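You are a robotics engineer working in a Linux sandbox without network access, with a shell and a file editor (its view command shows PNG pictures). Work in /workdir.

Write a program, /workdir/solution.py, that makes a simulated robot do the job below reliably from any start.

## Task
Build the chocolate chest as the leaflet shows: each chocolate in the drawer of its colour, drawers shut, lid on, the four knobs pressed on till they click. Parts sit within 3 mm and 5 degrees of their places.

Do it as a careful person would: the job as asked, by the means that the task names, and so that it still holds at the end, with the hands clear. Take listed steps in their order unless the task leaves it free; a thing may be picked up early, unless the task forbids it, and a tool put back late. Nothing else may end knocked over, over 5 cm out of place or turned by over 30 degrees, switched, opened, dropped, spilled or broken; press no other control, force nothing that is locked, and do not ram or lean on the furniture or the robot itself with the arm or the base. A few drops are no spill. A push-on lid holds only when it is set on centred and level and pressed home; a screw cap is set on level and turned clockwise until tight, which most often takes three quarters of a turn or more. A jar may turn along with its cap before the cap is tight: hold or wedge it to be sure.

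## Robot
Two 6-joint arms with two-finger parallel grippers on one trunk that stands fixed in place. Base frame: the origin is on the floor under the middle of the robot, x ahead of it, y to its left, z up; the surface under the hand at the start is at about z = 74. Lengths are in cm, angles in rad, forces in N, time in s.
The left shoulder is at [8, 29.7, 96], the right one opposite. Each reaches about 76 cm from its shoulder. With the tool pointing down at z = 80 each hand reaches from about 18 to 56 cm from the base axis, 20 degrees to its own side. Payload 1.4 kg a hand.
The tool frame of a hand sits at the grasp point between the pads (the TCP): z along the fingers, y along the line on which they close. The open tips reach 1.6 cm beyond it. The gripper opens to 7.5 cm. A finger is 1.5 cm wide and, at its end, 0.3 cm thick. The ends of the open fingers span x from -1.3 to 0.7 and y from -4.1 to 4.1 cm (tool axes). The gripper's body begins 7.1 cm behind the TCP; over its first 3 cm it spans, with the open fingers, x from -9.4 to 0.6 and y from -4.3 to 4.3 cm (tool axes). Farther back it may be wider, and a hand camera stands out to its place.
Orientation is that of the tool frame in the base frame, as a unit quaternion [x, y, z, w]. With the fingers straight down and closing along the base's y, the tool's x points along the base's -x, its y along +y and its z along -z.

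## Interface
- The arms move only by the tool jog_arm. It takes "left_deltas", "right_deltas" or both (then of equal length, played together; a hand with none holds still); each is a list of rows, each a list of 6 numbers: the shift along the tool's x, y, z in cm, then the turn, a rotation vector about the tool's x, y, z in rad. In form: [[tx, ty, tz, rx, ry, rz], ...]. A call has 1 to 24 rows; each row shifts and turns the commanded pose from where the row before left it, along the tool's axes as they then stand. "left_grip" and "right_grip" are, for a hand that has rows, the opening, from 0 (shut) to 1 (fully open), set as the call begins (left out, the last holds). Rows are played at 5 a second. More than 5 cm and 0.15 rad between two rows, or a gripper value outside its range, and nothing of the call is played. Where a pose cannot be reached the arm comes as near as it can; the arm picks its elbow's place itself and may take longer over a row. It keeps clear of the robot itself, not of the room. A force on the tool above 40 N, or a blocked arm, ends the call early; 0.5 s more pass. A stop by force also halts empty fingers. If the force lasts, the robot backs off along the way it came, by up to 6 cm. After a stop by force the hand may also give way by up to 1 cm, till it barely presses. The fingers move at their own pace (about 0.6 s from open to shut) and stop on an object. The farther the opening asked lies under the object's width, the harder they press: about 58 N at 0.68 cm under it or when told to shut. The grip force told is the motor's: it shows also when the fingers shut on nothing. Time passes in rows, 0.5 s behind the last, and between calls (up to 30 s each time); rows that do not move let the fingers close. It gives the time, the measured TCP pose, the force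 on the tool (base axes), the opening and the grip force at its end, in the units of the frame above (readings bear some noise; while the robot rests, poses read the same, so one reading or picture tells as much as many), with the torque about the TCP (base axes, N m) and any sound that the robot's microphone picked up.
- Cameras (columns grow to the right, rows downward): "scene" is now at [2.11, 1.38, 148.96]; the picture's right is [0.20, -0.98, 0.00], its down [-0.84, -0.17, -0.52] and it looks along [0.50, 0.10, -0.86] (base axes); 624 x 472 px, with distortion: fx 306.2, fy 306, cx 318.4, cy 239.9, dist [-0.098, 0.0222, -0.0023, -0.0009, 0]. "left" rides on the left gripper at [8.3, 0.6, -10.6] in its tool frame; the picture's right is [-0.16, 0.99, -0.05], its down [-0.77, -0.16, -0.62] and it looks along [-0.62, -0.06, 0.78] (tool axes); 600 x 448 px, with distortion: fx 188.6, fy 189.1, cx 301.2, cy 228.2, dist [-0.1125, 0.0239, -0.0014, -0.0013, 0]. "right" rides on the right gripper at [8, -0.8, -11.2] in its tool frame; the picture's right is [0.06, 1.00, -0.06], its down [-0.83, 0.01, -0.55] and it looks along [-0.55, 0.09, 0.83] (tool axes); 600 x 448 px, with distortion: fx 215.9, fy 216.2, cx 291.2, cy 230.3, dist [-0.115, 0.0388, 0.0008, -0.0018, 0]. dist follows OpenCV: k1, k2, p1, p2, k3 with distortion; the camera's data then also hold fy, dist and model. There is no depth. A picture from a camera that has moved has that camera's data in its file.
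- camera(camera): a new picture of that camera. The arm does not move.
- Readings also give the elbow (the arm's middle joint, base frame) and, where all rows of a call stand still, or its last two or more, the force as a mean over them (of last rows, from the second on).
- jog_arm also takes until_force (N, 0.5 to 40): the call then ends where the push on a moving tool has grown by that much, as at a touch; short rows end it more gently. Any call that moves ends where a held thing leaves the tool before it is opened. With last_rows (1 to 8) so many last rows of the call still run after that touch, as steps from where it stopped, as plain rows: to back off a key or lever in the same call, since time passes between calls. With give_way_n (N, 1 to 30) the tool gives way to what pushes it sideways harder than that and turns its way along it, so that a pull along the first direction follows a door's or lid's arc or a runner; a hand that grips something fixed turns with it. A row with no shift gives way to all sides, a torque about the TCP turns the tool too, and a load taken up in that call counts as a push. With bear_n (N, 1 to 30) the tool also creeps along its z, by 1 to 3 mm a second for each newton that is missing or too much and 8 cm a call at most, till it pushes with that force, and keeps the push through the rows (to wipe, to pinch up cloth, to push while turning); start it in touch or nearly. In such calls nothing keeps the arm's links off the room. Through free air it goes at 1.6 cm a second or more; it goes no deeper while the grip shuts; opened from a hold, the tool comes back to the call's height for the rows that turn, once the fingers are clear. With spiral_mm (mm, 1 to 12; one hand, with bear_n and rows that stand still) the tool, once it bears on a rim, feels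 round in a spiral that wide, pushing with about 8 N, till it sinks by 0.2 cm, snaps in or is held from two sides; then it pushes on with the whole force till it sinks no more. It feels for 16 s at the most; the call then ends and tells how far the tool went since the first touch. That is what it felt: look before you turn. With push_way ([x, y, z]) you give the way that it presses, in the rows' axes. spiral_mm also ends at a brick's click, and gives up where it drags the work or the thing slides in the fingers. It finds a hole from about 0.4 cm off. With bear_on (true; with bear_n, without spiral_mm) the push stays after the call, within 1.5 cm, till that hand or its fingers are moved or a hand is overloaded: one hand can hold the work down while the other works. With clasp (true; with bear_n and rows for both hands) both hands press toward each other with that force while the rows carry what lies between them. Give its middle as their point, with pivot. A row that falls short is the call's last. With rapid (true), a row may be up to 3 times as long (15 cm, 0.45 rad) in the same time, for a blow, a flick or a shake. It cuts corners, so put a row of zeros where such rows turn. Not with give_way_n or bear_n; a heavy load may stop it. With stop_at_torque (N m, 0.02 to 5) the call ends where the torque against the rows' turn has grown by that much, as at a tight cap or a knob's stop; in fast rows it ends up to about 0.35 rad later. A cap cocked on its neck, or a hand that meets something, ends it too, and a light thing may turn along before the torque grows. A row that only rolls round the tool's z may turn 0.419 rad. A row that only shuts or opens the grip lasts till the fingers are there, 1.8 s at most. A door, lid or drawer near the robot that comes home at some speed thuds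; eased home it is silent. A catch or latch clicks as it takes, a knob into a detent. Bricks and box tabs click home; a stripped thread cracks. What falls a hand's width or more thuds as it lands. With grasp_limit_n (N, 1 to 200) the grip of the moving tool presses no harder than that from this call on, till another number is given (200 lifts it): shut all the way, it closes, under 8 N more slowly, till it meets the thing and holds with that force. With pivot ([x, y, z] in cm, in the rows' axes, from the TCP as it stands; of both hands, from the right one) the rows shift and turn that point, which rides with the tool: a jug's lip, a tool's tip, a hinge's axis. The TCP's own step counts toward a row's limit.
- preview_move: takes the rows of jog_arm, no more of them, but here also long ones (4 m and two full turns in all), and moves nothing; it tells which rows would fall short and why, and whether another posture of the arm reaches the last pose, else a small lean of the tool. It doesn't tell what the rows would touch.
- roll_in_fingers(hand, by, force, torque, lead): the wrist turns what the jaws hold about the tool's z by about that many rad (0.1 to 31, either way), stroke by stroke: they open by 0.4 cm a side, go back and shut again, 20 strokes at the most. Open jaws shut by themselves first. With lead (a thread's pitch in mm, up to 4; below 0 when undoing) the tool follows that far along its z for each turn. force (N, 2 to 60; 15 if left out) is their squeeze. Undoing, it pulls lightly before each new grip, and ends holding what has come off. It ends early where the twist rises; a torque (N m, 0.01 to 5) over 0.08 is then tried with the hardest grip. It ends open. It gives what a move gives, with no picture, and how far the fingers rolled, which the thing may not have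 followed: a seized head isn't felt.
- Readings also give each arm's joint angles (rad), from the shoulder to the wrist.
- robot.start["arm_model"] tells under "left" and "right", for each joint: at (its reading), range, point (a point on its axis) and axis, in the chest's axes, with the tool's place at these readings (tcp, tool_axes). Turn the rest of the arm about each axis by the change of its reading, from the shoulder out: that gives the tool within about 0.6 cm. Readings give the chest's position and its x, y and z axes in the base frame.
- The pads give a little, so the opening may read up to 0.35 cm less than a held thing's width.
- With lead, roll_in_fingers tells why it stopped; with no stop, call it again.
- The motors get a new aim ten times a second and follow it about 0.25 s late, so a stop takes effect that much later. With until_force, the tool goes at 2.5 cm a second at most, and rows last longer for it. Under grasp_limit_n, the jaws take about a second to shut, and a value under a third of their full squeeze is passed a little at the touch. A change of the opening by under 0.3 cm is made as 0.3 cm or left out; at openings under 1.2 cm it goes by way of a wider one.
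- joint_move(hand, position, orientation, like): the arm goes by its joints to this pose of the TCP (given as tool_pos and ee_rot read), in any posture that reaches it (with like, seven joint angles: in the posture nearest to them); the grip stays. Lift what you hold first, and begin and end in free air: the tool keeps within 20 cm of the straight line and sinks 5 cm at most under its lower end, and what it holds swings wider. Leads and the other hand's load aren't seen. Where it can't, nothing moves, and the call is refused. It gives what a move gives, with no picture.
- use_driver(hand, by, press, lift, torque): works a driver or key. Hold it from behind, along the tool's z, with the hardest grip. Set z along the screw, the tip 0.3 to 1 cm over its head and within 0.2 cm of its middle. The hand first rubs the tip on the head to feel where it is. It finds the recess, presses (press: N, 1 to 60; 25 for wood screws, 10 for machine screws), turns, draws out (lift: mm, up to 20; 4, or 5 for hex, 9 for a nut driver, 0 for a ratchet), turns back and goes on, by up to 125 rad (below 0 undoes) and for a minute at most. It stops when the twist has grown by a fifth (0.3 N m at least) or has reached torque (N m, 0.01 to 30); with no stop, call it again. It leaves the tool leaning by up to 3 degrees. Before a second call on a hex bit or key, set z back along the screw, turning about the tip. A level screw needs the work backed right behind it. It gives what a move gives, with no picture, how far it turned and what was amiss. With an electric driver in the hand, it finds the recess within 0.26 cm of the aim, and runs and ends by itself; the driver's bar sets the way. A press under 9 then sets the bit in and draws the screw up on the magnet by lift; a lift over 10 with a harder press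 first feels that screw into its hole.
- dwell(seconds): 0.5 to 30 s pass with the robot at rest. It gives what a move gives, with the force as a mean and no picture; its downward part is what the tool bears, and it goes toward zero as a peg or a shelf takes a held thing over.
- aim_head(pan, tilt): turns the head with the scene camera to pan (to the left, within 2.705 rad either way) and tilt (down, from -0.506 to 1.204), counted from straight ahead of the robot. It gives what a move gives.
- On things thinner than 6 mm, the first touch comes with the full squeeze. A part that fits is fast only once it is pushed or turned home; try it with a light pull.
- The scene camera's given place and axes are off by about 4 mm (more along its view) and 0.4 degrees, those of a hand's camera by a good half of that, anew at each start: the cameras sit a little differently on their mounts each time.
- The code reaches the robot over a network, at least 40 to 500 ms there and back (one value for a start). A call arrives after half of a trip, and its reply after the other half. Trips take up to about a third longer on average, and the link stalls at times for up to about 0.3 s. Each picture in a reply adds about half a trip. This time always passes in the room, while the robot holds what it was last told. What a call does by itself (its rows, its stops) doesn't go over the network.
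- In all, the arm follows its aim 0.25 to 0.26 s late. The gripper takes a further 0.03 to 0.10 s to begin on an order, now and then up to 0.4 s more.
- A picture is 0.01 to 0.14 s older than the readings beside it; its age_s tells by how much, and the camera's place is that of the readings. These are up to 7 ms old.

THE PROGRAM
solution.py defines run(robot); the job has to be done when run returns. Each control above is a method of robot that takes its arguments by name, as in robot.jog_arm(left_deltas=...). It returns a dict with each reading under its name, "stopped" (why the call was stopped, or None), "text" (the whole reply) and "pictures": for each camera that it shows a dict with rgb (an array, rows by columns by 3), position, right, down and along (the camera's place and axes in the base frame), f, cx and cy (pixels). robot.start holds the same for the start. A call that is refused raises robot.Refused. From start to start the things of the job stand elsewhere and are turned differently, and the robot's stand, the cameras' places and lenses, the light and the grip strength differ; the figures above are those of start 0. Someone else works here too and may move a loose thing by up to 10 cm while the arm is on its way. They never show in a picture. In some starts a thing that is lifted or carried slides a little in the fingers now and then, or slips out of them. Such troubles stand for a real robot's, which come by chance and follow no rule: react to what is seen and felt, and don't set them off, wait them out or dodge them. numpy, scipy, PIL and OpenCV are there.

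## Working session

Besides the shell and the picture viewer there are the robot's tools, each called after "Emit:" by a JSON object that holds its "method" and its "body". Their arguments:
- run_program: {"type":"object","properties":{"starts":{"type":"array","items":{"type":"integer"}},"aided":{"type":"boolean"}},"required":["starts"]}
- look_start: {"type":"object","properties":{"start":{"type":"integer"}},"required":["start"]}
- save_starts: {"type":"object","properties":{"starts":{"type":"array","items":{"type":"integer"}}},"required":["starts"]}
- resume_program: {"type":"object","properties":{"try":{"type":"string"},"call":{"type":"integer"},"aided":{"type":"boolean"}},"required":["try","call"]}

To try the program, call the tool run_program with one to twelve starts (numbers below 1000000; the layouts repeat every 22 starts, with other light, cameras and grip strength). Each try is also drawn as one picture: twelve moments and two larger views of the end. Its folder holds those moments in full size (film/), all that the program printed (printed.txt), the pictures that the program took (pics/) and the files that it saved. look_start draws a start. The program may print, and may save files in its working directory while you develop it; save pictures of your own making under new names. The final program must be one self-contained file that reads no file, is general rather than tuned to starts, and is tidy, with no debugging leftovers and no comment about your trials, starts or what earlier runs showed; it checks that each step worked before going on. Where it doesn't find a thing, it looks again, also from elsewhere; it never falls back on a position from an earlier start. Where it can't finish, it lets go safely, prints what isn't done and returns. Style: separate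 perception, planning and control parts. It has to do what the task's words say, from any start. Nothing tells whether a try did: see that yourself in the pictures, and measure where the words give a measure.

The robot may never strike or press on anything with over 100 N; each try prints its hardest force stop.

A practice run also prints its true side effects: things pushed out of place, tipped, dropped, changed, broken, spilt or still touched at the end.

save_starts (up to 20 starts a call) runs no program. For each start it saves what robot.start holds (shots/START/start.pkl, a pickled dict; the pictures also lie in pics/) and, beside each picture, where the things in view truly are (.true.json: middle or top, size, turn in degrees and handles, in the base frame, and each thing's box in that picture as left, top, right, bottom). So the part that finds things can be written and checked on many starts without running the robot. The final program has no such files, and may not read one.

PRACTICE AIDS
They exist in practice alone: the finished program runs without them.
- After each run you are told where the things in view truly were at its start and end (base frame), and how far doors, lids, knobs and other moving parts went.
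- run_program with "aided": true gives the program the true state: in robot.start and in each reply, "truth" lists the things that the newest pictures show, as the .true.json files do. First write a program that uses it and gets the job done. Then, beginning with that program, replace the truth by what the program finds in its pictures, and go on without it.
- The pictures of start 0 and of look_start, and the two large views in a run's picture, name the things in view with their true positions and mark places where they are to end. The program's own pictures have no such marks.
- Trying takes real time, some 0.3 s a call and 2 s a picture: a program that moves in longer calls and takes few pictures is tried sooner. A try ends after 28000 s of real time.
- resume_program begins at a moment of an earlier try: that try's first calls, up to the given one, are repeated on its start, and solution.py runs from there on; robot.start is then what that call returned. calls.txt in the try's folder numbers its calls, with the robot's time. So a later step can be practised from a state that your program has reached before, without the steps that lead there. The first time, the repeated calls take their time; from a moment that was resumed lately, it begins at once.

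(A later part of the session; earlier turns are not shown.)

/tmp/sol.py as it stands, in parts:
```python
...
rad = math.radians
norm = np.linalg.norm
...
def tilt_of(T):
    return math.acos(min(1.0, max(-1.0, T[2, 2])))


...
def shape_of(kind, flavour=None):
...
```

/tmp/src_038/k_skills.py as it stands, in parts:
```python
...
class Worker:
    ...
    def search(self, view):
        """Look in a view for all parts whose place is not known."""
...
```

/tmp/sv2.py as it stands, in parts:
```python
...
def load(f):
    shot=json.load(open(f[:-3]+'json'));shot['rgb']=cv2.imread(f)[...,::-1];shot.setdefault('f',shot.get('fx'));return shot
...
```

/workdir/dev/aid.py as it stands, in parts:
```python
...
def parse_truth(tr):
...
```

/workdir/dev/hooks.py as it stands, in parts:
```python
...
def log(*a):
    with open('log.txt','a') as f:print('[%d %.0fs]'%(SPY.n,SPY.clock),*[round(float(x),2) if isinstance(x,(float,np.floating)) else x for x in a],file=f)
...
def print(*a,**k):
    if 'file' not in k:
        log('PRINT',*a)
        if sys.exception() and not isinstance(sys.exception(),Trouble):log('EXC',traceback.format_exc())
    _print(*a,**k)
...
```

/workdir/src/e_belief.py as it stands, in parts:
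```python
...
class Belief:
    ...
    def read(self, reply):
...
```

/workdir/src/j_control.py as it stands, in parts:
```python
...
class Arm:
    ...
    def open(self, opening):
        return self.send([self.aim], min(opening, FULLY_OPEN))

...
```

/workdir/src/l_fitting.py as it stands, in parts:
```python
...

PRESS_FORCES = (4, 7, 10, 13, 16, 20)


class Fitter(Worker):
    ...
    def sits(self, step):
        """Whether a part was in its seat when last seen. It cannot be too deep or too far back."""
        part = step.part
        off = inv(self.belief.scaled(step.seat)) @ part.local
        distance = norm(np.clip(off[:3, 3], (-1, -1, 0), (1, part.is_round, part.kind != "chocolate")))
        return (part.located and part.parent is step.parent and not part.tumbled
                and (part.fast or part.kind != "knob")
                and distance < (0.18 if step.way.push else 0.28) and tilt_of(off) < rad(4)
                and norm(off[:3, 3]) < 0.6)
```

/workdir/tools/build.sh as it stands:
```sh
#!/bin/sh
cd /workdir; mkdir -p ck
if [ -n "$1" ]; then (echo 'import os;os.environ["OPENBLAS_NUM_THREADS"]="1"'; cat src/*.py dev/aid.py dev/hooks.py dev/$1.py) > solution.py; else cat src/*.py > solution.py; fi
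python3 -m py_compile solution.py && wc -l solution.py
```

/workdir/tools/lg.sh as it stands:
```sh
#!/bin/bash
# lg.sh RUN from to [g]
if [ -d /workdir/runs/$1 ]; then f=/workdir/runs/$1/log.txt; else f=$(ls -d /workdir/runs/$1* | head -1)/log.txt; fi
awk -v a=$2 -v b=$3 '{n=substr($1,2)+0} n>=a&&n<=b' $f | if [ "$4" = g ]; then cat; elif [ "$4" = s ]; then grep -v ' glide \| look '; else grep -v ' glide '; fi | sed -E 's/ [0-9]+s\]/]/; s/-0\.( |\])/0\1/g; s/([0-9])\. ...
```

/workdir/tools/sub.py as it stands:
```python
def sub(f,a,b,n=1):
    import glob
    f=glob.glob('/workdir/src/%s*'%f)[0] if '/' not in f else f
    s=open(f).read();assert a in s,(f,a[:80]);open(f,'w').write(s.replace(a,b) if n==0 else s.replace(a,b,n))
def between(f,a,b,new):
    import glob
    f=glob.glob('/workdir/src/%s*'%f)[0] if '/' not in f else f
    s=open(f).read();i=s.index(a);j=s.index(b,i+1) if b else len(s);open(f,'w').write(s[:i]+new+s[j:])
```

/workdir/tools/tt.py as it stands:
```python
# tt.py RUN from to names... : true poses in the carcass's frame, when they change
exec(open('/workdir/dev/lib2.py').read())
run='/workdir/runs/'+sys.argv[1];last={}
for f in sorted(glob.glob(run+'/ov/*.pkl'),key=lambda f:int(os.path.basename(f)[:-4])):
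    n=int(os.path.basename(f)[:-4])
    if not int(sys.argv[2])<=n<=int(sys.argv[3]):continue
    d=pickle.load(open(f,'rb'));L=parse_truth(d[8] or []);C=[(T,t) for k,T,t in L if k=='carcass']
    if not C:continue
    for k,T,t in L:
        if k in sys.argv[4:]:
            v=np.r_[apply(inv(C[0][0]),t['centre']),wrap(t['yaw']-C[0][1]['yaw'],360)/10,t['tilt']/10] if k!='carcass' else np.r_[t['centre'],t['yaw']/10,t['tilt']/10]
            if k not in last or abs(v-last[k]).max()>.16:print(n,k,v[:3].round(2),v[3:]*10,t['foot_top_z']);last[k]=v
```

```bash
cd /workdir && tools/lg.sh 103_start1074 0 2000 s | cut -c1-150 | grep -v STEER | head -50
```

```text
[230] RESTORED /workdir/ck/490.6_44.73.pkl 0 0.2
[234] SURVEY missing [] wall [0.05 -1 0 71.25] off []
[234] PICK carcass right wall [3 3.66 7.9] 42 0 at [41.3 -2.3 1] -139 up [0 -0.2 1]
[237] FIND carcass True 1.82 [41.3 -2.3 1] -139 up [0 -0.2 1] askew:2.22 5s true (0.8, -140.0, 12)
[239] FIND carcass True 1.75 [41.3 -2.3 1] -139 up [0 -0.2 1] askew:2.15 1s true (0.8, -140.0, 12)
[242] gap 0.28 of 0.33 59.7
[244] SETDOWN carcass [52 14] 180 [0 0 1]
[261] SURVEY missing [] wall [0.05 -1 0 71.25] off []
[261] PICK knob left round [0 0 1.65] 45 0 at [41.9 5 0] -4 up [0 0 1]
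[273] gap 1.68 of 1.78 60.0
[275] SETDOWN knob [42 32] 60 [0 0 1]
[288] SURVEY missing [] wall [0.05 -1 0 71.25] off []
[288] PICK carcass right wall [3 3.66 7.9] 42 0 at [52 13.7 0] -179 up [0 0 1]
[298] gap 0.28 of 0.33 59.8
[300] SETDOWN carcass [40 -4] -135 [0 0 1]
[316] SURVEY missing [] wall [0.05 -1 0 71.25] off []
[329] SHUT divider [0.2 0.6 0.8 -0.2 0.5 -0.2]
[329] TRUE divider [0 0.9 0.8] 0
[329] PICK green drawer left sides [0 -2.8 1.7] 42 0 at [54.4 44.6 0] -118 up [0 0 1]
[341] gap 5.52 of 5.57 5.7
[373] INSERTED green drawer [-0.3 -28.1 0.4 -0.1 0.1 -0.5]
[383] SHUT green drawer [-0.3 0.4 0 0.1 0 0.1]
[383] TRUE green drawer [-0.2 0.4 0.5] 90
[384] CHECKPOINT 1
```

Emit:
{"method": "resume_program", "body": {"try": "099_start1074", "call": 628, "aided": true}}

```text
start 1074: the program ran to its end; ended at 1718 s after 263 calls; force stops 0; side effects: none; picture: runs/104_start1074/film.png
truly, at the start (base frame, cm): chest carcass middle [56.4, 19.1, 79.3], turned -111.0 degrees; gold divider middle [49.4, 55.2, 77.0], turned 3.0 degrees; white shelf insert middle [31.8, 56.9, 76.6], turned 154.0 degrees; gold bow lid middle [52.2, -0.7, 76.2], turned -102.0 degrees; blue paper drawer middle [30.3, 43.1, 76.3], turned -82.0 degrees; blue foil chocolate middle [19.8, -0.6, 75.8], turned -30.0 degrees; green paper drawer middle [54.6, 44.2, 76.3], turned -118.0 degrees; green foil chocolate middle [41.8, 22.7, 75.8], turned -90.0 degrees; purple paper drawer middle [30.3, 31.1, 76.3], turned 60.0 degrees; purple foil chocolate middle [31.6, 9.5, 75.8], turned -27.0 degrees; red paper drawer middle [54.8, 32.8, 76.3], turned 102.0 degrees; red foil chocolate middle [39.2, 2.1, 75.8], turned 26.0 degrees; gold drawer knob middle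 [40.7, 12.1, 75.5], turned 164.0 degrees; gold drawer knob middle [25.4, 8.3, 75.5], turned 146.0 degrees; gold drawer knob middle [43.5, -17.7, 75.5], turned 149.0 degrees; gold drawer knob middle [60.7, 1.7, 75.5], turned 66.0 degrees
truly, at the end (base frame, cm): chest carcass middle [40.8, -5.2, 79.3], turned -136.0 degrees; gold divider middle [40.9, -5.2, 77.6], turned -136.0 degrees; white shelf insert middle [48.5, 17.3, 76.6], turned 0.0 degrees; gold bow lid middle [27.4, 19.3, 76.2], turned -61.0 degrees; blue paper drawer middle [42.8, -2.5, 77.2], turned -135.0 degrees; blue foil chocolate middle [42.9, -2.7, 76.9], turned -165.0 degrees; green paper drawer middle [38.1, -7.1, 77.2], turned -138.0 degrees; green foil chocolate middle [38.3, -7.3, 76.9], turned -49.0 degrees; purple paper drawer middle [30.3, 31.1, 76.3], turned 60.0 degrees; purple foil chocolate middle [56.3, -8.7, 75.8], turned -28.0 degrees; red foil chocolate middle [28.6, -16.5, 75.8], turned 28.0 degrees; gold drawer knob middle [52.5, -17.0, 75.5], turned 117.0 degrees; gold drawer knob middle [25.4, 8.3, 75.5], turned 146.0 degrees; gold drawer knob middle [43.5, -17.7, 75.5], turned 149.0 degrees; gold drawer knob middle [60.7, 1.7, 75.5], turned 66.0 degrees; leaflet middle [78.0, 16.5, 87.0], turned -82.0 degrees
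Setback: the shelf does not go in.
Setback: the divider does not go home.
Setback: the fingers have missed the divider.
Setback: there is no way to grasp the divider.
Setback: the fingers have missed the divider.
too many setbacks in one step
cpu 130 calls 891
```

```bash
cd /workdir && tools/lg.sh 104_start1074 0 2000 | cut -c1-150 | grep -v 'STEER\|| shelf' | head -40; for s in 1069 1072; do echo == $s; grep -n 'PRINT' runs/099_start$s/log.txt | cut -c1-150; done
```

```text
[628] RESTORED /workdir/ck/1188.4_43.56.pkl 4 0.1
[632] SURVEY missing [] wall [0.05 -1 0 71.25] off []
[632] PICK shelf left middle [0 -1.2 2.4] 42 0 at [31.3 57.6 0] 153 up [0 0 1]
[642] gap 0.68 of 0.76 39.8
[780] PRINT Setback: the shelf does not go in.
[780] SETDOWN shelf [48 18] 0 [0 0 1]
[794] SURVEY missing [] wall [0.05 -1 0 71.25] off []
[806] look l [0.2 -0.5 -0.8 0.2 0 0] 5 | divider 1 0.71 0.71 0.35 [1.7 0.5 2.2 -1.4 0.9 0.6] | carcass 1 0.81 0.88 0.88 [0 0 0 0 0 0]
[821] look l [0.1 0.2 -0.5 0.1 0 0] 5 | divider 1 0.73 0.65 0.38 [1.9 0.9 2.6 -0.8 1.2 -0.6] | carcass 1 0.76 0.87 0.87 [0 0 0 0 0 0]
[835] look l [0 0.2 -0.4 0.1 0 0.1] 5 | divider 1 0.76 0.66 0.37 [1.4 0.7 2 -1.9 0.9 1] | carcass 1 0.77 0.86 0.88 [0 0 0 0 0 0]
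[835] PRINT Setback: the divider does not go home.
[839] SURVEY missing [] wall [0.05 -1 0 71.25] off []
[839] PICK divider left faces [0 0 2.7] 20 0 at [40.5 -4.8 1] -134 up [0 0 1]
[843] look l [-0.1 -0.3 -0.9 0.3 0 0] 4 | divider 1 0.72 0.96 0.95 [-1.8 -2.6 2 -0.9 -0.4 -1.4]
[843] FIND divider True 1.28 [40.5 -4.5 1.2] -135 up [0 0 1] 0s true (0.8, -136.0, 6)
[845] look l [-0.4 0 -0.1 0 0.1 0.1] 4 | divider 1 0.82 0.95 1.00 [-0.1 -0.1 0.1 0 0 0]
[851] PRINT Setback: the fingers have missed the divider.
[857] SURVEY missing ['divider'] wall [0.05 -1 0 71.25] off []
[858] SURVEY missing ['divider'] wall [0.05 -1 0 71.25] off []
[858] LOOKAT [42 -5 75]
[861] look r [0.8 0.9 -0.4 0 0.2 0.3] 5
[861] FIND divider True 1.38 [40.9 -5.1 1] 43 up [0 0 1] askew:1.87 001:1.74 30s true (0.4, -136.0, 6)
[861] LOOKAT [41 -5 77]
[864] look r [-0.7 0.1 0.1 -0.1 0.1 0.1] 6 | divider 1 0.83 0.67 0.46 [-0.1 7.8 1.8 6 0.3 0.4]
[864] FIND divider True 1.03 [40.3 -4.6 1.2] 44 up [0 0.1 1] askew:1.62 10s true (0.7, -136.0, 6)
[864] PRINT Setback: there is no way to grasp the divider.
[868] SURVEY missing ['divider'] wall [0.05 -1 0 71.25] off []
[869] SURVEY missing ['divider'] wall [0.05 -1 0 71.25] off []
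[869] LOOKAT [42 -5 75]
[872] look r [0.5 0.8 -0.4 0 0.1 0.2] 5
[872] FIND divider True 1.33 [40.8 -5.1 1] 44 up [0 0 1] askew:1.82 001:1.64 30s true (0.5, -136.0, 6)
[872] LOOKAT [41 -5 77]
[875] look r [-0.5 0.2 0.2 -0.1 0.1 0.1] 6 | divider 1 0.81 0.71 0.45 [-0.1 6.7 1.7 5.9 0.2 0.3]
[875] FIND divider True 1.06 [40.3 -4.6 1.1] 44 up [0 0.1 1] askew:1.46 10s true (0.7, -136.0, 6)
[878] PICK divider left faces [0 2.3 2.7] 30 0 at [40.3 -4.6 1.1] 44 up [0 0.1 1]
[882] look l [0.6 -0.2 -0.3 0.1 0 0.1] 4 | divider 1 0.90 0.93 1.00 [-0.2 -0.7 0.4 -1.2 -0.1 -0.8]
[882] FIND divider True 1.4 [40.4 -4.6 1.2] 43 up [0 0.1 1] askew:1.8 001:1.7 11s true (0.7, -136.0, 6)
[884] look l [0.3 -0.2 -0.1 0 -0.1 0] 4 | divider 1 0.86 0.93 0.97 [-0.2 -0.2 0.2 -0.3 0 -0.2]
[884] FIND divider True 1.44 [40.4 -4.7 1.2] 43 up [0 0.1 1] askew:1.84 001:1.3 10s true (0.7, -136.0, 6)
[891] PRINT Setback: the fingers have missed the divider.
== 1069
26:[59 103s] PRINT Setback: the knob has slipped out.
165:[239 378s] PRINT Setback: the blue drawer has slipped out.
314:[412 635s] PRINT Setback: the green chocolate does not sit right.
334:[462 714s] PRINT Setback: the green chocolate had fallen into a drawer.
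492:[634 952s] PRINT Setback: the green chocolate has slipped out.
961:[1231 1862s] PRINT DONE
== 1072
564:[743 1113s] PRINT Setback: the knob has slipped out.
576:[758 1150s] PRINT Setback: there is no way to grasp the knob.
699:[925 1435s] PRINT Setback: the knob has slipped out.
741:[979 1528s] PRINT Setback: the knob has slipped out.
763:[1004 1574s] PRINT Setback: the fingers have missed the knob.
775:[1019 1607s] PRINT Setback: there is no way to grasp the knob.
957:[1238 1989s] PRINT DONE
```

```bash
cd /workdir && tools/lg.sh 099_start1069 385 425 | cut -c1-190; python3 tools/tt.py 099_start1069 380 425 'green chocolate' | tail -4
```

```text
[386] look l [0.1 -0.4 -0.4 0.1 0 0] 7 | green choc 1 0.79 0.84 0.46 [0 0 0.1 0 0.1 0] | green drawer 1 0.70 0.59 0.03 [0 0.1 0 0.1 0 -0.2] | carcass 1 0.97 0.95 0.71 [0 0 0 0 0 0]
[386] STEER green choc [-0.07 3.4] True [1 0.3 -0.8] [1 0.3 -0.8] F [0 1 1]
[391] look l [0.5 -0.2 -0.5 0 -0.1 0.2] 5 | green choc 0 0.00 0.00 0.00 [0 0 0 0 0 0] | green drawer 0 0.00 0.00 0.00 [0 0 0 0 0 0] | carcass 1 0.93 0.94 0.69 [0 0 0 0 0 0]
[394] look l [0.1 -0.3 0 0.1 0 0] 5 | green choc 0 0.00 0.00 0.00 [0 0 0 0 0 0] | green drawer 0 0.00 0.00 0.00 [0 0 0 0 0 0] | carcass 1 0.91 0.94 0.70 [0 0 0 0 0 0]
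[394] STEER green choc [-0.07 1.2] True [-0.2 0.1 -0.2] [-0.2 0.1 -0.2] F [1 -1 -1]
[396] look l [0 -0.1 -0.2 -0.1 0 0] 6 | green choc 0 0.00 0.00 0.00 [0 0 0 0 0 0] | green drawer 1 0.88 1.00 0.00 [0.1 0.2 0 0.1 0 -0.3] | carcass 1 0.93 0.92 0.71 [0 0 0 0 0 0]
[396] STEER green choc [-0.07 0.45] True [-0.3 -0.9 -0.1] [-0.3 -0.9 -0.1] F [0 1 0]
[398] look l [0.1 0 -0.1 0 0 0] 5 | green choc 0 0.00 0.00 0.00 [0 0 0 0 0 0] | green drawer 0 0.00 0.00 0.00 [0 0 0 0 0 0] | carcass 1 0.95 0.92 0.70 [0 0 0 0 0 0]
[398] STEER green choc [0 0.2] True [-0.3 1.1 0.8] [-0.3 1.1 0.8] F [0 1 1]
[401] look l [0.4 0.2 -0.3 0.1 0 0.1] 7 | green choc 0 0.00 0.00 0.00 [0 0 0 0 0 0] | green drawer 1 0.68 0.61 0.10 [0 0.1 0 0 0 0.1] | carcass 1 0.93 0.94 0.76 [0 0 0 0 0 0]
[401] LOOKAT [40 -5 77]
[406] look l [0.6 -0.1 -0.3 0.1 -0.1 0.1] 7 | green choc 1 0.69 1.00 0.98 [0.8 2.8 0.1 -0.7 0.2 0] | green drawer 1 0.68 0.91 0.76 [-0.3 1.4 -0.1 -0.5 0.1 0.5] | carcass 1 0.85 0.91 0.67 [0 
[406] INSERTED green choc [0.2 -2.9 0.1 0.1 1.1 -160.2]
[406] LOOKAT [40 -5 77]
[412] look r [-0.5 -0.7 -0.6 0 0.1 0.2] 7 | green choc 1 0.89 1.00 0.99 [0.4 3.2 0.3 -0.4 -0.2 0] | green drawer 1 0.70 0.85 0.74 [0 -0.6 -0.1 -1.4 0 0.1] | carcass 1 0.91 0.93 0.81 [0 0 0 0
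[412] PRINT Setback: the green choc does not sit right.
[415] SURVEY missing [] wall [0.13 -0.99 0 70.78] off []
[415] PICK green drawer left peg [0 -4.45 1.45] 42 0 at [39.9 -4.6 0.7] -131 up [0 0 1]
[419] look l [0.3 -0.5 -0.7 0.2 0 0] 6 | green drawer 1 0.55 0.92 0.76 [-0.1 0.3 -0.7 0.9 0 0.1] | carcass 1 0.80 0.88 0.79 [0 0 0 0 0 0]
[421] look l [0.1 -0.1 -0.3 0.1 -0.1 0] 6 | green drawer 1 0.75 0.91 0.72 [0 0.2 -0.1 0.4 0.1 -0.1] | carcass 1 0.86 0.88 0.72 [0 0 0 0 0 0]
[425] gap 0.31 of 0.37 55.1
394 green chocolate [2.91 0.01 3.6 ] [152.   6.] [77.1, 79.5]
396 green chocolate [ 2.97 -0.07  2.9 ] [152.   6.] [76.4, 78.8]
398 green chocolate [2.99 0.22 2.7 ] [152.   6.] [76.2, 78.7]
401 green chocolate [2.91 0.01 2.1 ] [151.   0.] [75.8, 77.9]
```

```bash
cd /workdir && tools/lg.sh 099_start1072 725 1050 s | grep -v 'STEER\|CLASP\|LOOKAT\|SURVEY' | cut -c1-150
```

```text
[725] CHECKPOINT 10
[729] PICK knob left round [0 0 1.65] -40 0 at [40.5 15.3 0] 0 up [0 0 1]
[736] gap 1.59 of 1.69 54.9
[741] STOP stopped in row 8 (left hand): the held thing left the tool; the commanded pose is now the measured one
[743] PRINT Setback: the knob has slipped out.
[750] FIND knob True 1.79 [49.2 3.4 0.8] -100 up [0 1 0] 010:2.1 001:1.87 00-1:1.65 1s true (0.2, -92.0, 90)
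[753] FIND knob True 1.57 [49.1 3.5 0.8] -99 up [0 1 0] 010:2.12 1s true (0.1, -92.0, 90)
[758] PRINT Setback: there is no way to grasp the knob.
[766] FIND knob True 1.77 [46 7.1 0.8] -110 up [0 1 0] 010:2.19 001:1.9 00-1:1.54 1s true (0.4, -110.0, 90)
[771] FIND knob True 1.7 [45.8 7.1 0.8] -110 up [0 1 0] 010:2.16 001:1.78 00-1:1.45 1s true (0.2, -110.0, 90)
[771] PICK knob left ends [-0.05 0.14 0.92] 160 0 at [45.8 7.1 0.8] -110 up [0 1 0]
[776] FIND knob True 1.75 [46 7.1 0.8] -111 up [0 1 0] 010:2.21 001:1.94 00-1:1.63 1s true (0.3, -110.0, 90)
[778] FIND knob True 1.77 [46 7.1 0.8] -111 up [0 1 0] 010:2.17 001:1.84 00-1:1.55 1s true (0.3, -110.0, 90)
[780] gap 1.76 of 1.83 54.7
[782] SETDOWN knob [39 20] -120 [0 1 0]
[795] FIND knob True 1.44 [38.5 19.2 0.8] -123 up [0 1 0] 010:1.91 001:1.75 00-1:1.54 1s true (0.2, -121.0, 90)
[798] FIND knob True 1.65 [38.5 19.3 0.8] -122 up [0 1 0] 010:2.13 001:1.62 1s true (0.2, -121.0, 90)
[798] PICK knob left round [0 0.38 1.57] -50 0 at [38.5 19.3 0.8] -122 up [0 1 0]
[801] FIND knob True 1.82 [38.5 19.3 0.8] -122 up [0 1 0] 010:2.24 00-1:1.54 001:1.5 1s true (0.2, -121.0, 90)
[803] FIND knob True 1.81 [38.5 19.3 0.8] -122 up [0 1 0] 010:2.2 00-1:1.55 001:1.43 1s true (0.2, -121.0, 90)
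[805] gap 1.57 of 1.69 55.0
[824] TEXT heard: snap
[828] INSERTED knob [-0.2 -0.4 0.5 -0.3 0 0]
[828] TRUE knob [-0.7 -0.8 0.4] 90
[829] CHECKPOINT 11
[837] PICK knob right round [0 0 1.65] 45 0 at [52.5 -18.5 0] -1 up [0 0 1]
[845] gap 1.59 of 1.69 55.7
[847] SETDOWN knob [32 26] 60 [0 0 1]
[861] PICK knob left round [0 0 1.65] -40 0 at [32 26 0] 59 up [0 0 1]
[868] gap 1.59 of 1.69 55.3
[898] TEXT heard: snap
[902] INSERTED knob [-0.3 -0.5 0.6 0.1 -0.4 105]
[902] TRUE knob [-0.9 -0.3 0.4] 90
[903] CHECKPOINT 12
[911] PICK knob right round [0 0 1.65] 45 0 at [42.2 -30.9 0] 3 up [0 0 1]
[918] gap 1.57 of 1.69 55.5
[920] SETDOWN knob [32 18] 60 [0 0 1]
[923] STOP stopped in row 5 (right hand): the held thing left the tool; the commanded pose is now the measured one
[925] PRINT Setback: the knob has slipped out.
[932] FIND knob True 1.83 [44.4 -25.6 0] 0 up [0 0 1] 001:2.28 00-1:1.94 010:1.82 0s true (0.2, 121.0, 0)
[935] FIND knob True 1.78 [44.4 -25.6 0] 0 up [0 0 1] 001:2.14 010:1.85 00-1:1.69 0s true (0.2, 121.0, 0)
[935] PICK knob right round [0 0 1.65] 45 0 at [44.4 -25.6 0] 0 up [0 0 1]
[938] FIND knob True 1.74 [44.4 -25.6 0] 0 up [0 0 1] 001:2.23 010:1.95 00-1:1.85 1s true (0.2, 121.0, 0)
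[940] FIND knob True 1.74 [44.4 -25.6 0] 0 up [0 0 1] 001:2.2 010:1.93 00-1:1.83 1s true (0.2, 121.0, 0)
[943] gap 1.59 of 1.69 55.0
[945] SETDOWN knob [32 18] 60 [0 0 1]
[962] FIND knob True 1.84 [32 18.2 0] 0 up [0 0 1] 001:2.28 00-1:1.99 010:1.9 0s true (0.1, -178.0, 0)
[965] FIND knob True 1.79 [32 18.2 0] 0 up [0 0 1] 001:2.18 010:1.92 00-1:1.64 1s true (0.1, -178.0, 0)
[965] PICK knob left round [0 0 1.65] -40 0 at [32 18.2 0] 0 up [0 0 1]
[968] FIND knob True 1.84 [32 18.2 0] 0 up [0 0 1] 001:2.3 00-1:1.97 010:1.92 0s true (0.1, -178.0, 0)
[970] FIND knob True 1.81 [32 18.2 0] 0 up [0 0 1] 001:2.25 010:1.91 00-1:1.9 0s true (0.1, -178.0, 0)
[972] gap 1.59 of 1.69 55.0
[977] STOP stopped in row 6 (left hand): the held thing left the tool; the commanded pose is now the measured one
[979] PRINT Setback: the knob has slipped out.
[986] FIND knob True 1.61 [40.1 13 0.8] 102 up [0 1 0] 010:1.96 001:1.78 00-1:1.46 1s true (0.1, 132.0, 75)
[989] FIND knob True 1.35 [40.1 13 0.8] 102 up [0 1 0] 010:1.94 001:1.65 0s true (0.1, 132.0, 75)
[989] PICK knob left round [0 0.15 1.25] 90 0 at [40.1 13 0.8] 102 up [0 1 0]
[992] FIND knob True 1.36 [40.1 13.1 0.8] 102 up [0 1 0] 001:2.02 010:1.99 00-1:1.68 1s true (0.1, 132.0, 75)
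[994] FIND knob True 1.55 [41 13.2 0] -1 up [0 0 1] 001:2.07 010:1.78 00-1:1.67 1s true (0.1, 132.0, 75)
[994] PICK knob left round [0 0 1.65] -40 0 at [41 13.2 0] -1 up [0 0 1]
[997] FIND knob True 1.32 [41.1 13.3 0] 0 up [0 0 1] 010:2.0 001:1.75 00-1:1.44 0s true (0.2, 132.0, 75)
[999] FIND knob True 1.39 [41.2 13.3 0] 0 up [0 0 1] 010:2.01 001:1.82 00-1:1.5 0s true (0.2, 132.0, 75)
[1004] PRINT Setback: the fingers have missed the knob.
[1011] FIND knob True 1.73 [39.3 4 0.8] 93 up [0 1 0] 010:2.13 00-1:1.37 1s true (0.1, -85.0, 90)
[1014] FIND knob True 1.82 [39.3 4 0.8] 94 up [0 1 0] 010:2.5 00-1:1.53 1s true (0.1, -85.0, 90)
[1019] PRINT Setback: there is no way to grasp the knob.
[1026] FIND knob True 1.67 [42.1 8.3 0.8] 52 up [0 1 0] 010:2.07 001:1.85 00-1:1.55 1s true (0.2, -129.0, 90)
[1031] FIND knob True 1.79 [42.1 8.3 0.8] 51 up [0 1 0] 010:2.53 001:1.93 00-1:1.68 1s true (0.1, -129.0, 90)
[1033] PICK knob right round [0 0.38 0.93] 130 0 at [42.1 8.3 0.8] 51 up [0 1 0]
[1039] FIND knob True 1.62 [42.7 8.3 0.8] 48 up [0 1 0] 010:2.55 001:1.86 00-1:1.83 1s true (0.7, -129.0, 90)
[1044] PICK knob left round [0 0.38 0.63] 130 0 at [42.7 8.3 0.8] 48 up [0 1 0]
[1047] FIND knob True 1.87 [42.1 8.2 0.8] 49 up [0 1 0] 010:2.63 001:2.12 00-1:1.77 1s true (0.2, -129.0, 90)
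[1049] FIND knob True 1.89 [42.1 8.2 0.8] 49 up [0 1 0] 010:2.61 001:1.77 00-1:1.62 1s true (0.2, -129.0, 90)
```

```bash
cd /workdir && cat > /tmp/cs.py <<'E'
import glob,re,numpy as np,sys
rows=[]
for f in sorted(sum((glob.glob('runs/%s/log.txt'%g) for g in sys.argv[2:]),[])):
    L=open(f).read().split('\n')
    for i,l in enumerate(L):
        m=re.match(r'\[(\d+) \d+s\] TRUE (?:\w+ )?%s \[(.*)\]'%sys.argv[1],l)
        if m:
            b=re.search(r'(INSERTED|SHUT).*\[(.*)\]',L[i-1])
            if b:rows.append((f[5:-8],int(m[1]),np.array(m[2].split(),float),np.array(b[2].split(),float)[:3]))
E=np.array([r[2] for r in rows]);Bf=np.array([r[3] for r in rows])
print(len(E),'true',E.mean(0).round(2),E.std(0).round(2),'belief',Bf.mean(0).round(2),Bf.std(0).round(2),'diff',(E-Bf).std(0).round(2))
d=np.linalg.norm(E[:,:2],axis=1);print(np.percentile(d,[50,75,90,95,99,100]).round(1))
for k in np.argsort(-d)[:12]:print(rows[k])
E
python3 /tmp/cs.py chocolate '08[4-9]*' '09*'; grep -n 'CUP\b\|CUP_DEPTH\|^BAYS' src/c_models.py; sed -n '/^def drawer_solids/,/^def /p' src/c_models.py | head -30
```

```text
151 true [ 0.09 -0.67  0.85] [1.   1.28 0.68] belief [ 0.05 -0.38  0.58] [0.6  0.8  0.42] diff [0.85 0.83 0.71]
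[1.5 2.1 2.7 2.9 3.3 4.3]
('096_start1064', 441, array([-0.9, -4.2,  0.3]), array([ 0.3, -1.3, -0.5]))
('099_start1067', 680, array([-2.1, -2.9,  1.4]), array([-0.7, -0.8,  0. ]))
('096_start1082', 622, array([-0.8, -3. ,  1.8]), array([-0.9, -0.9,  0.5]))
('084_start1048', 582, array([-2. , -2.3,  0.8]), array([-0.2, -0.7,  0.2]))
('099_start1070', 615, array([-2.3, -2. ,  1.4]), array([-1.3, -1.9,  0.9]))
('088_start501', 356, array([ 2.5, -1.5,  0.6]), array([ 0.9, -1.3,  0.8]))
('096_start1065', 639, array([ 2.5, -1.5,  1.7]), array([ 0.6, -1.3, -0.5]))
('099_start1074', 627, array([ 0.3, -2.9, -0.3]), array([ 0.1, -0.7,  0.2]))
('096_start1058', 593, array([ 1. , -2.7,  1.4]), array([-0. , -1.2,  0.1]))
('086_start1043', 328, array([-0.4, -2.8,  0.6]), array([-1.1, -2.1,  0.3]))
('099_start1068', 658, array([-0.4, -2.8,  0.5]), array([-0.1, -1.7,  0.6]))
('084_start1034', 746, array([ 0. , -2.8,  2. ]), array([-0.4, -1.5,  0.6]))
74:CUP = pose((0, 0.06, 0.3))
75:CUP_DEPTH = 0.71
78:BAYS = [pose((x, 0.08, z)) for z in (0.79, 4.5) for x in (-3.13, 3.13)]
def drawer_solids(colour):
    return [box(colour, (-2.666, 2.666), (-3.385, -3.065), (0, 3.29)),
            box(colour, (-2.666, 2.666), (3.185, 3.385), (0, 3.29)),
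            box(colour, (-2.666, -2.46), (-3.065, 3.185), (0, 3.29)),
            box(colour, (2.46, 2.666), (-3.065, 3.185), (0, 3.29)),
            box(colour, (-2.46, 2.46), (-3.065, 3.185), (0, 0.3), traced=False),
            turned("gold", [(0.2, 0), (0.2, 0.25), (0.2, 0.5)], PEG),
            turned(colour, [(1.73, 0.3), (1.73, 1.01)], pose((0, 0.06, 0)), traced=False)]


def shelf_solids():
```

```bash
cd /workdir && cat > /tmp/cs2.py <<'E'
exec(open('/workdir/dev/lib2.py').read())
import re
rows=[]
for f in sorted(sum((glob.glob('/workdir/runs/%s/log.txt'%g) for g in sys.argv[1:]),[])):
    L=open(f).read().split('\n')
    for i,l in enumerate(L):
        m=re.match(r'\[(\d+) \d+s\] INSERTED (\w+) chocolate \[(.*)\]',l)
        if m and os.path.exists(p:=f[:-7]+'ov/%03d.pkl'%int(m[1])):
            tr={k:(T,t) for k,T,t in parse_truth(pickle.load(open(p,'rb'))[8] or [])}
            if all(k in tr for k in ('carcass',m[2]+' chocolate',m[2]+' drawer')):
                d=(tr[m[2]+' chocolate'][1]['centre']-tr[m[2]+' drawer'][1]['centre'])@tr['carcass'][0][:3,:3]*10
                rows.append((f[14:-8],int(m[1]),d.round(1),np.array(m[3].split(),float)[:3],tr[m[2]+' chocolate'][1]['tilt']))
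E=np.array([r[2] for r in rows]);print(len(E),E.mean(0),E.std(0),shape_of('drawer','red').middle)
print(np.percentile(E[:,0],[0,2,10,50,90,98,100]).round(1),np.percentile(E[:,1],[0,2,10,50,90,98,100]).round(1))
c=np.array([0,(0.06-shape_of('drawer','red').middle[1])*10*.98]);d=norm(E[:,:2]-c,axis=1);print(c,np.percentile(d,[50,75,90,95,99,100]).round(1))
for k in np.argsort(-d)[:10]:print(rows[k],d[k].round(1))
E
python3 /tmp/cs2.py '08[4-9]*' '09*'
```

```text
Traceback (most recent call last):
  File "/tmp/cs2.py", line 11, in <module>
    d=(tr[m[2]+' chocolate'][1]['centre']-tr[m[2]+' drawer'][1]['centre'])@tr['carcass'][0][:3,:3]*10
       ~~~~~~~~~~~~~~~~~~~~~~~~~~~~~~~~~~^~~~~~~~~~~~~~~~~~~~~~~~~~~~~~~~
TypeError: unsupported operand type(s) for -: 'list' and 'list'
```

```bash
cd /workdir && sed -i "s/d=(tr\[m\[2\]+' chocolate'\]\[1\]\['centre'\]-/d=(np.array(tr[m[2]+' chocolate'][1]['centre'])-/" /tmp/cs2.py && python3 /tmp/cs2.py '08[4-9]*' '09*'
```

```text
155 [ 0.09  2.63 -2.02] [0.8  1.06 0.45] [ 0.   -0.25  1.65]
[-2.  -1.5 -1.   0.1  1.1  1.6  1.7] [0.7 0.7 1.4 2.7 4.2 4.9 6.4]
[0.   3.04] [1.2 1.6 2.2 2.3 2.5 3.4]
('099_start1086', 525, array([ 0.6,  6.4, -2. ]), array([0.8, 0.4, 0.3]), 0) 3.4
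('099_start1067', 460, array([ 0.8,  0.7, -2. ]), array([ 0.3, -1.2,  0. ]), 0) 2.5
('096_start1059', 657, array([-0.7,  0.7, -2. ]), array([ 0.2, -1.9,  0.8]), 0) 2.4
('095_start1051', 325, array([ 0.7,  0.7, -2. ]), array([-0.1, -1.5,  0.9]), 0) 2.4
('099_start1076', 414, array([-0.7,  0.7, -2. ]), array([ 0.3, -1.7,  0.7]), 0) 2.4
('086_start1047', 340, array([-0.7,  0.8, -2. ]), array([-0. , -1.1,  0.2]), 0) 2.3
('095_start1054', 589, array([ 1.5,  4.8, -2. ]), array([0.1, 1.2, 0.2]), 0) 2.3
('096_start1065', 639, array([ 1.5,  1.3, -1. ]), array([ 0.6, -1.3, -0.5]), 0) 2.3
('086_start1042', 459, array([ 1.5,  1.3, -2. ]), array([ 0.9, -0.9,  0.2]), 0) 2.3
('095_start1056', 954, array([ 1.5,  1.4, -2. ]), array([ 0.6, -1.6,  1.2]), 0) 2.2
```

```bash
cd /workdir && python3 - <<'E'
exec(open('tools/sub.py').read())
sub('l','''PRESS_FORCES = (4, 7, 10, 13, 16, 20)
''','''PRESS_FORCES = (4, 7, 10, 13, 16, 20)
SEAT_LEEWAY = dict(divider=0.18, drawer=0.18, shelf=0.28, lid=0.28, knob=0.28, chocolate=0.36)
''')
sub('l','''                and distance < (0.18 if step.way.push else 0.28) and tilt_of(off) < rad(4)
                and norm(off[:3, 3]) < 0.6)''','''                and distance < SEAT_LEEWAY[part.kind] and tilt_of(off) < rad(4)
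                and norm(off[:3, 3]) < 0.6)''')
E
tools/build.sh x3
```

```text
3477 solution.py
```

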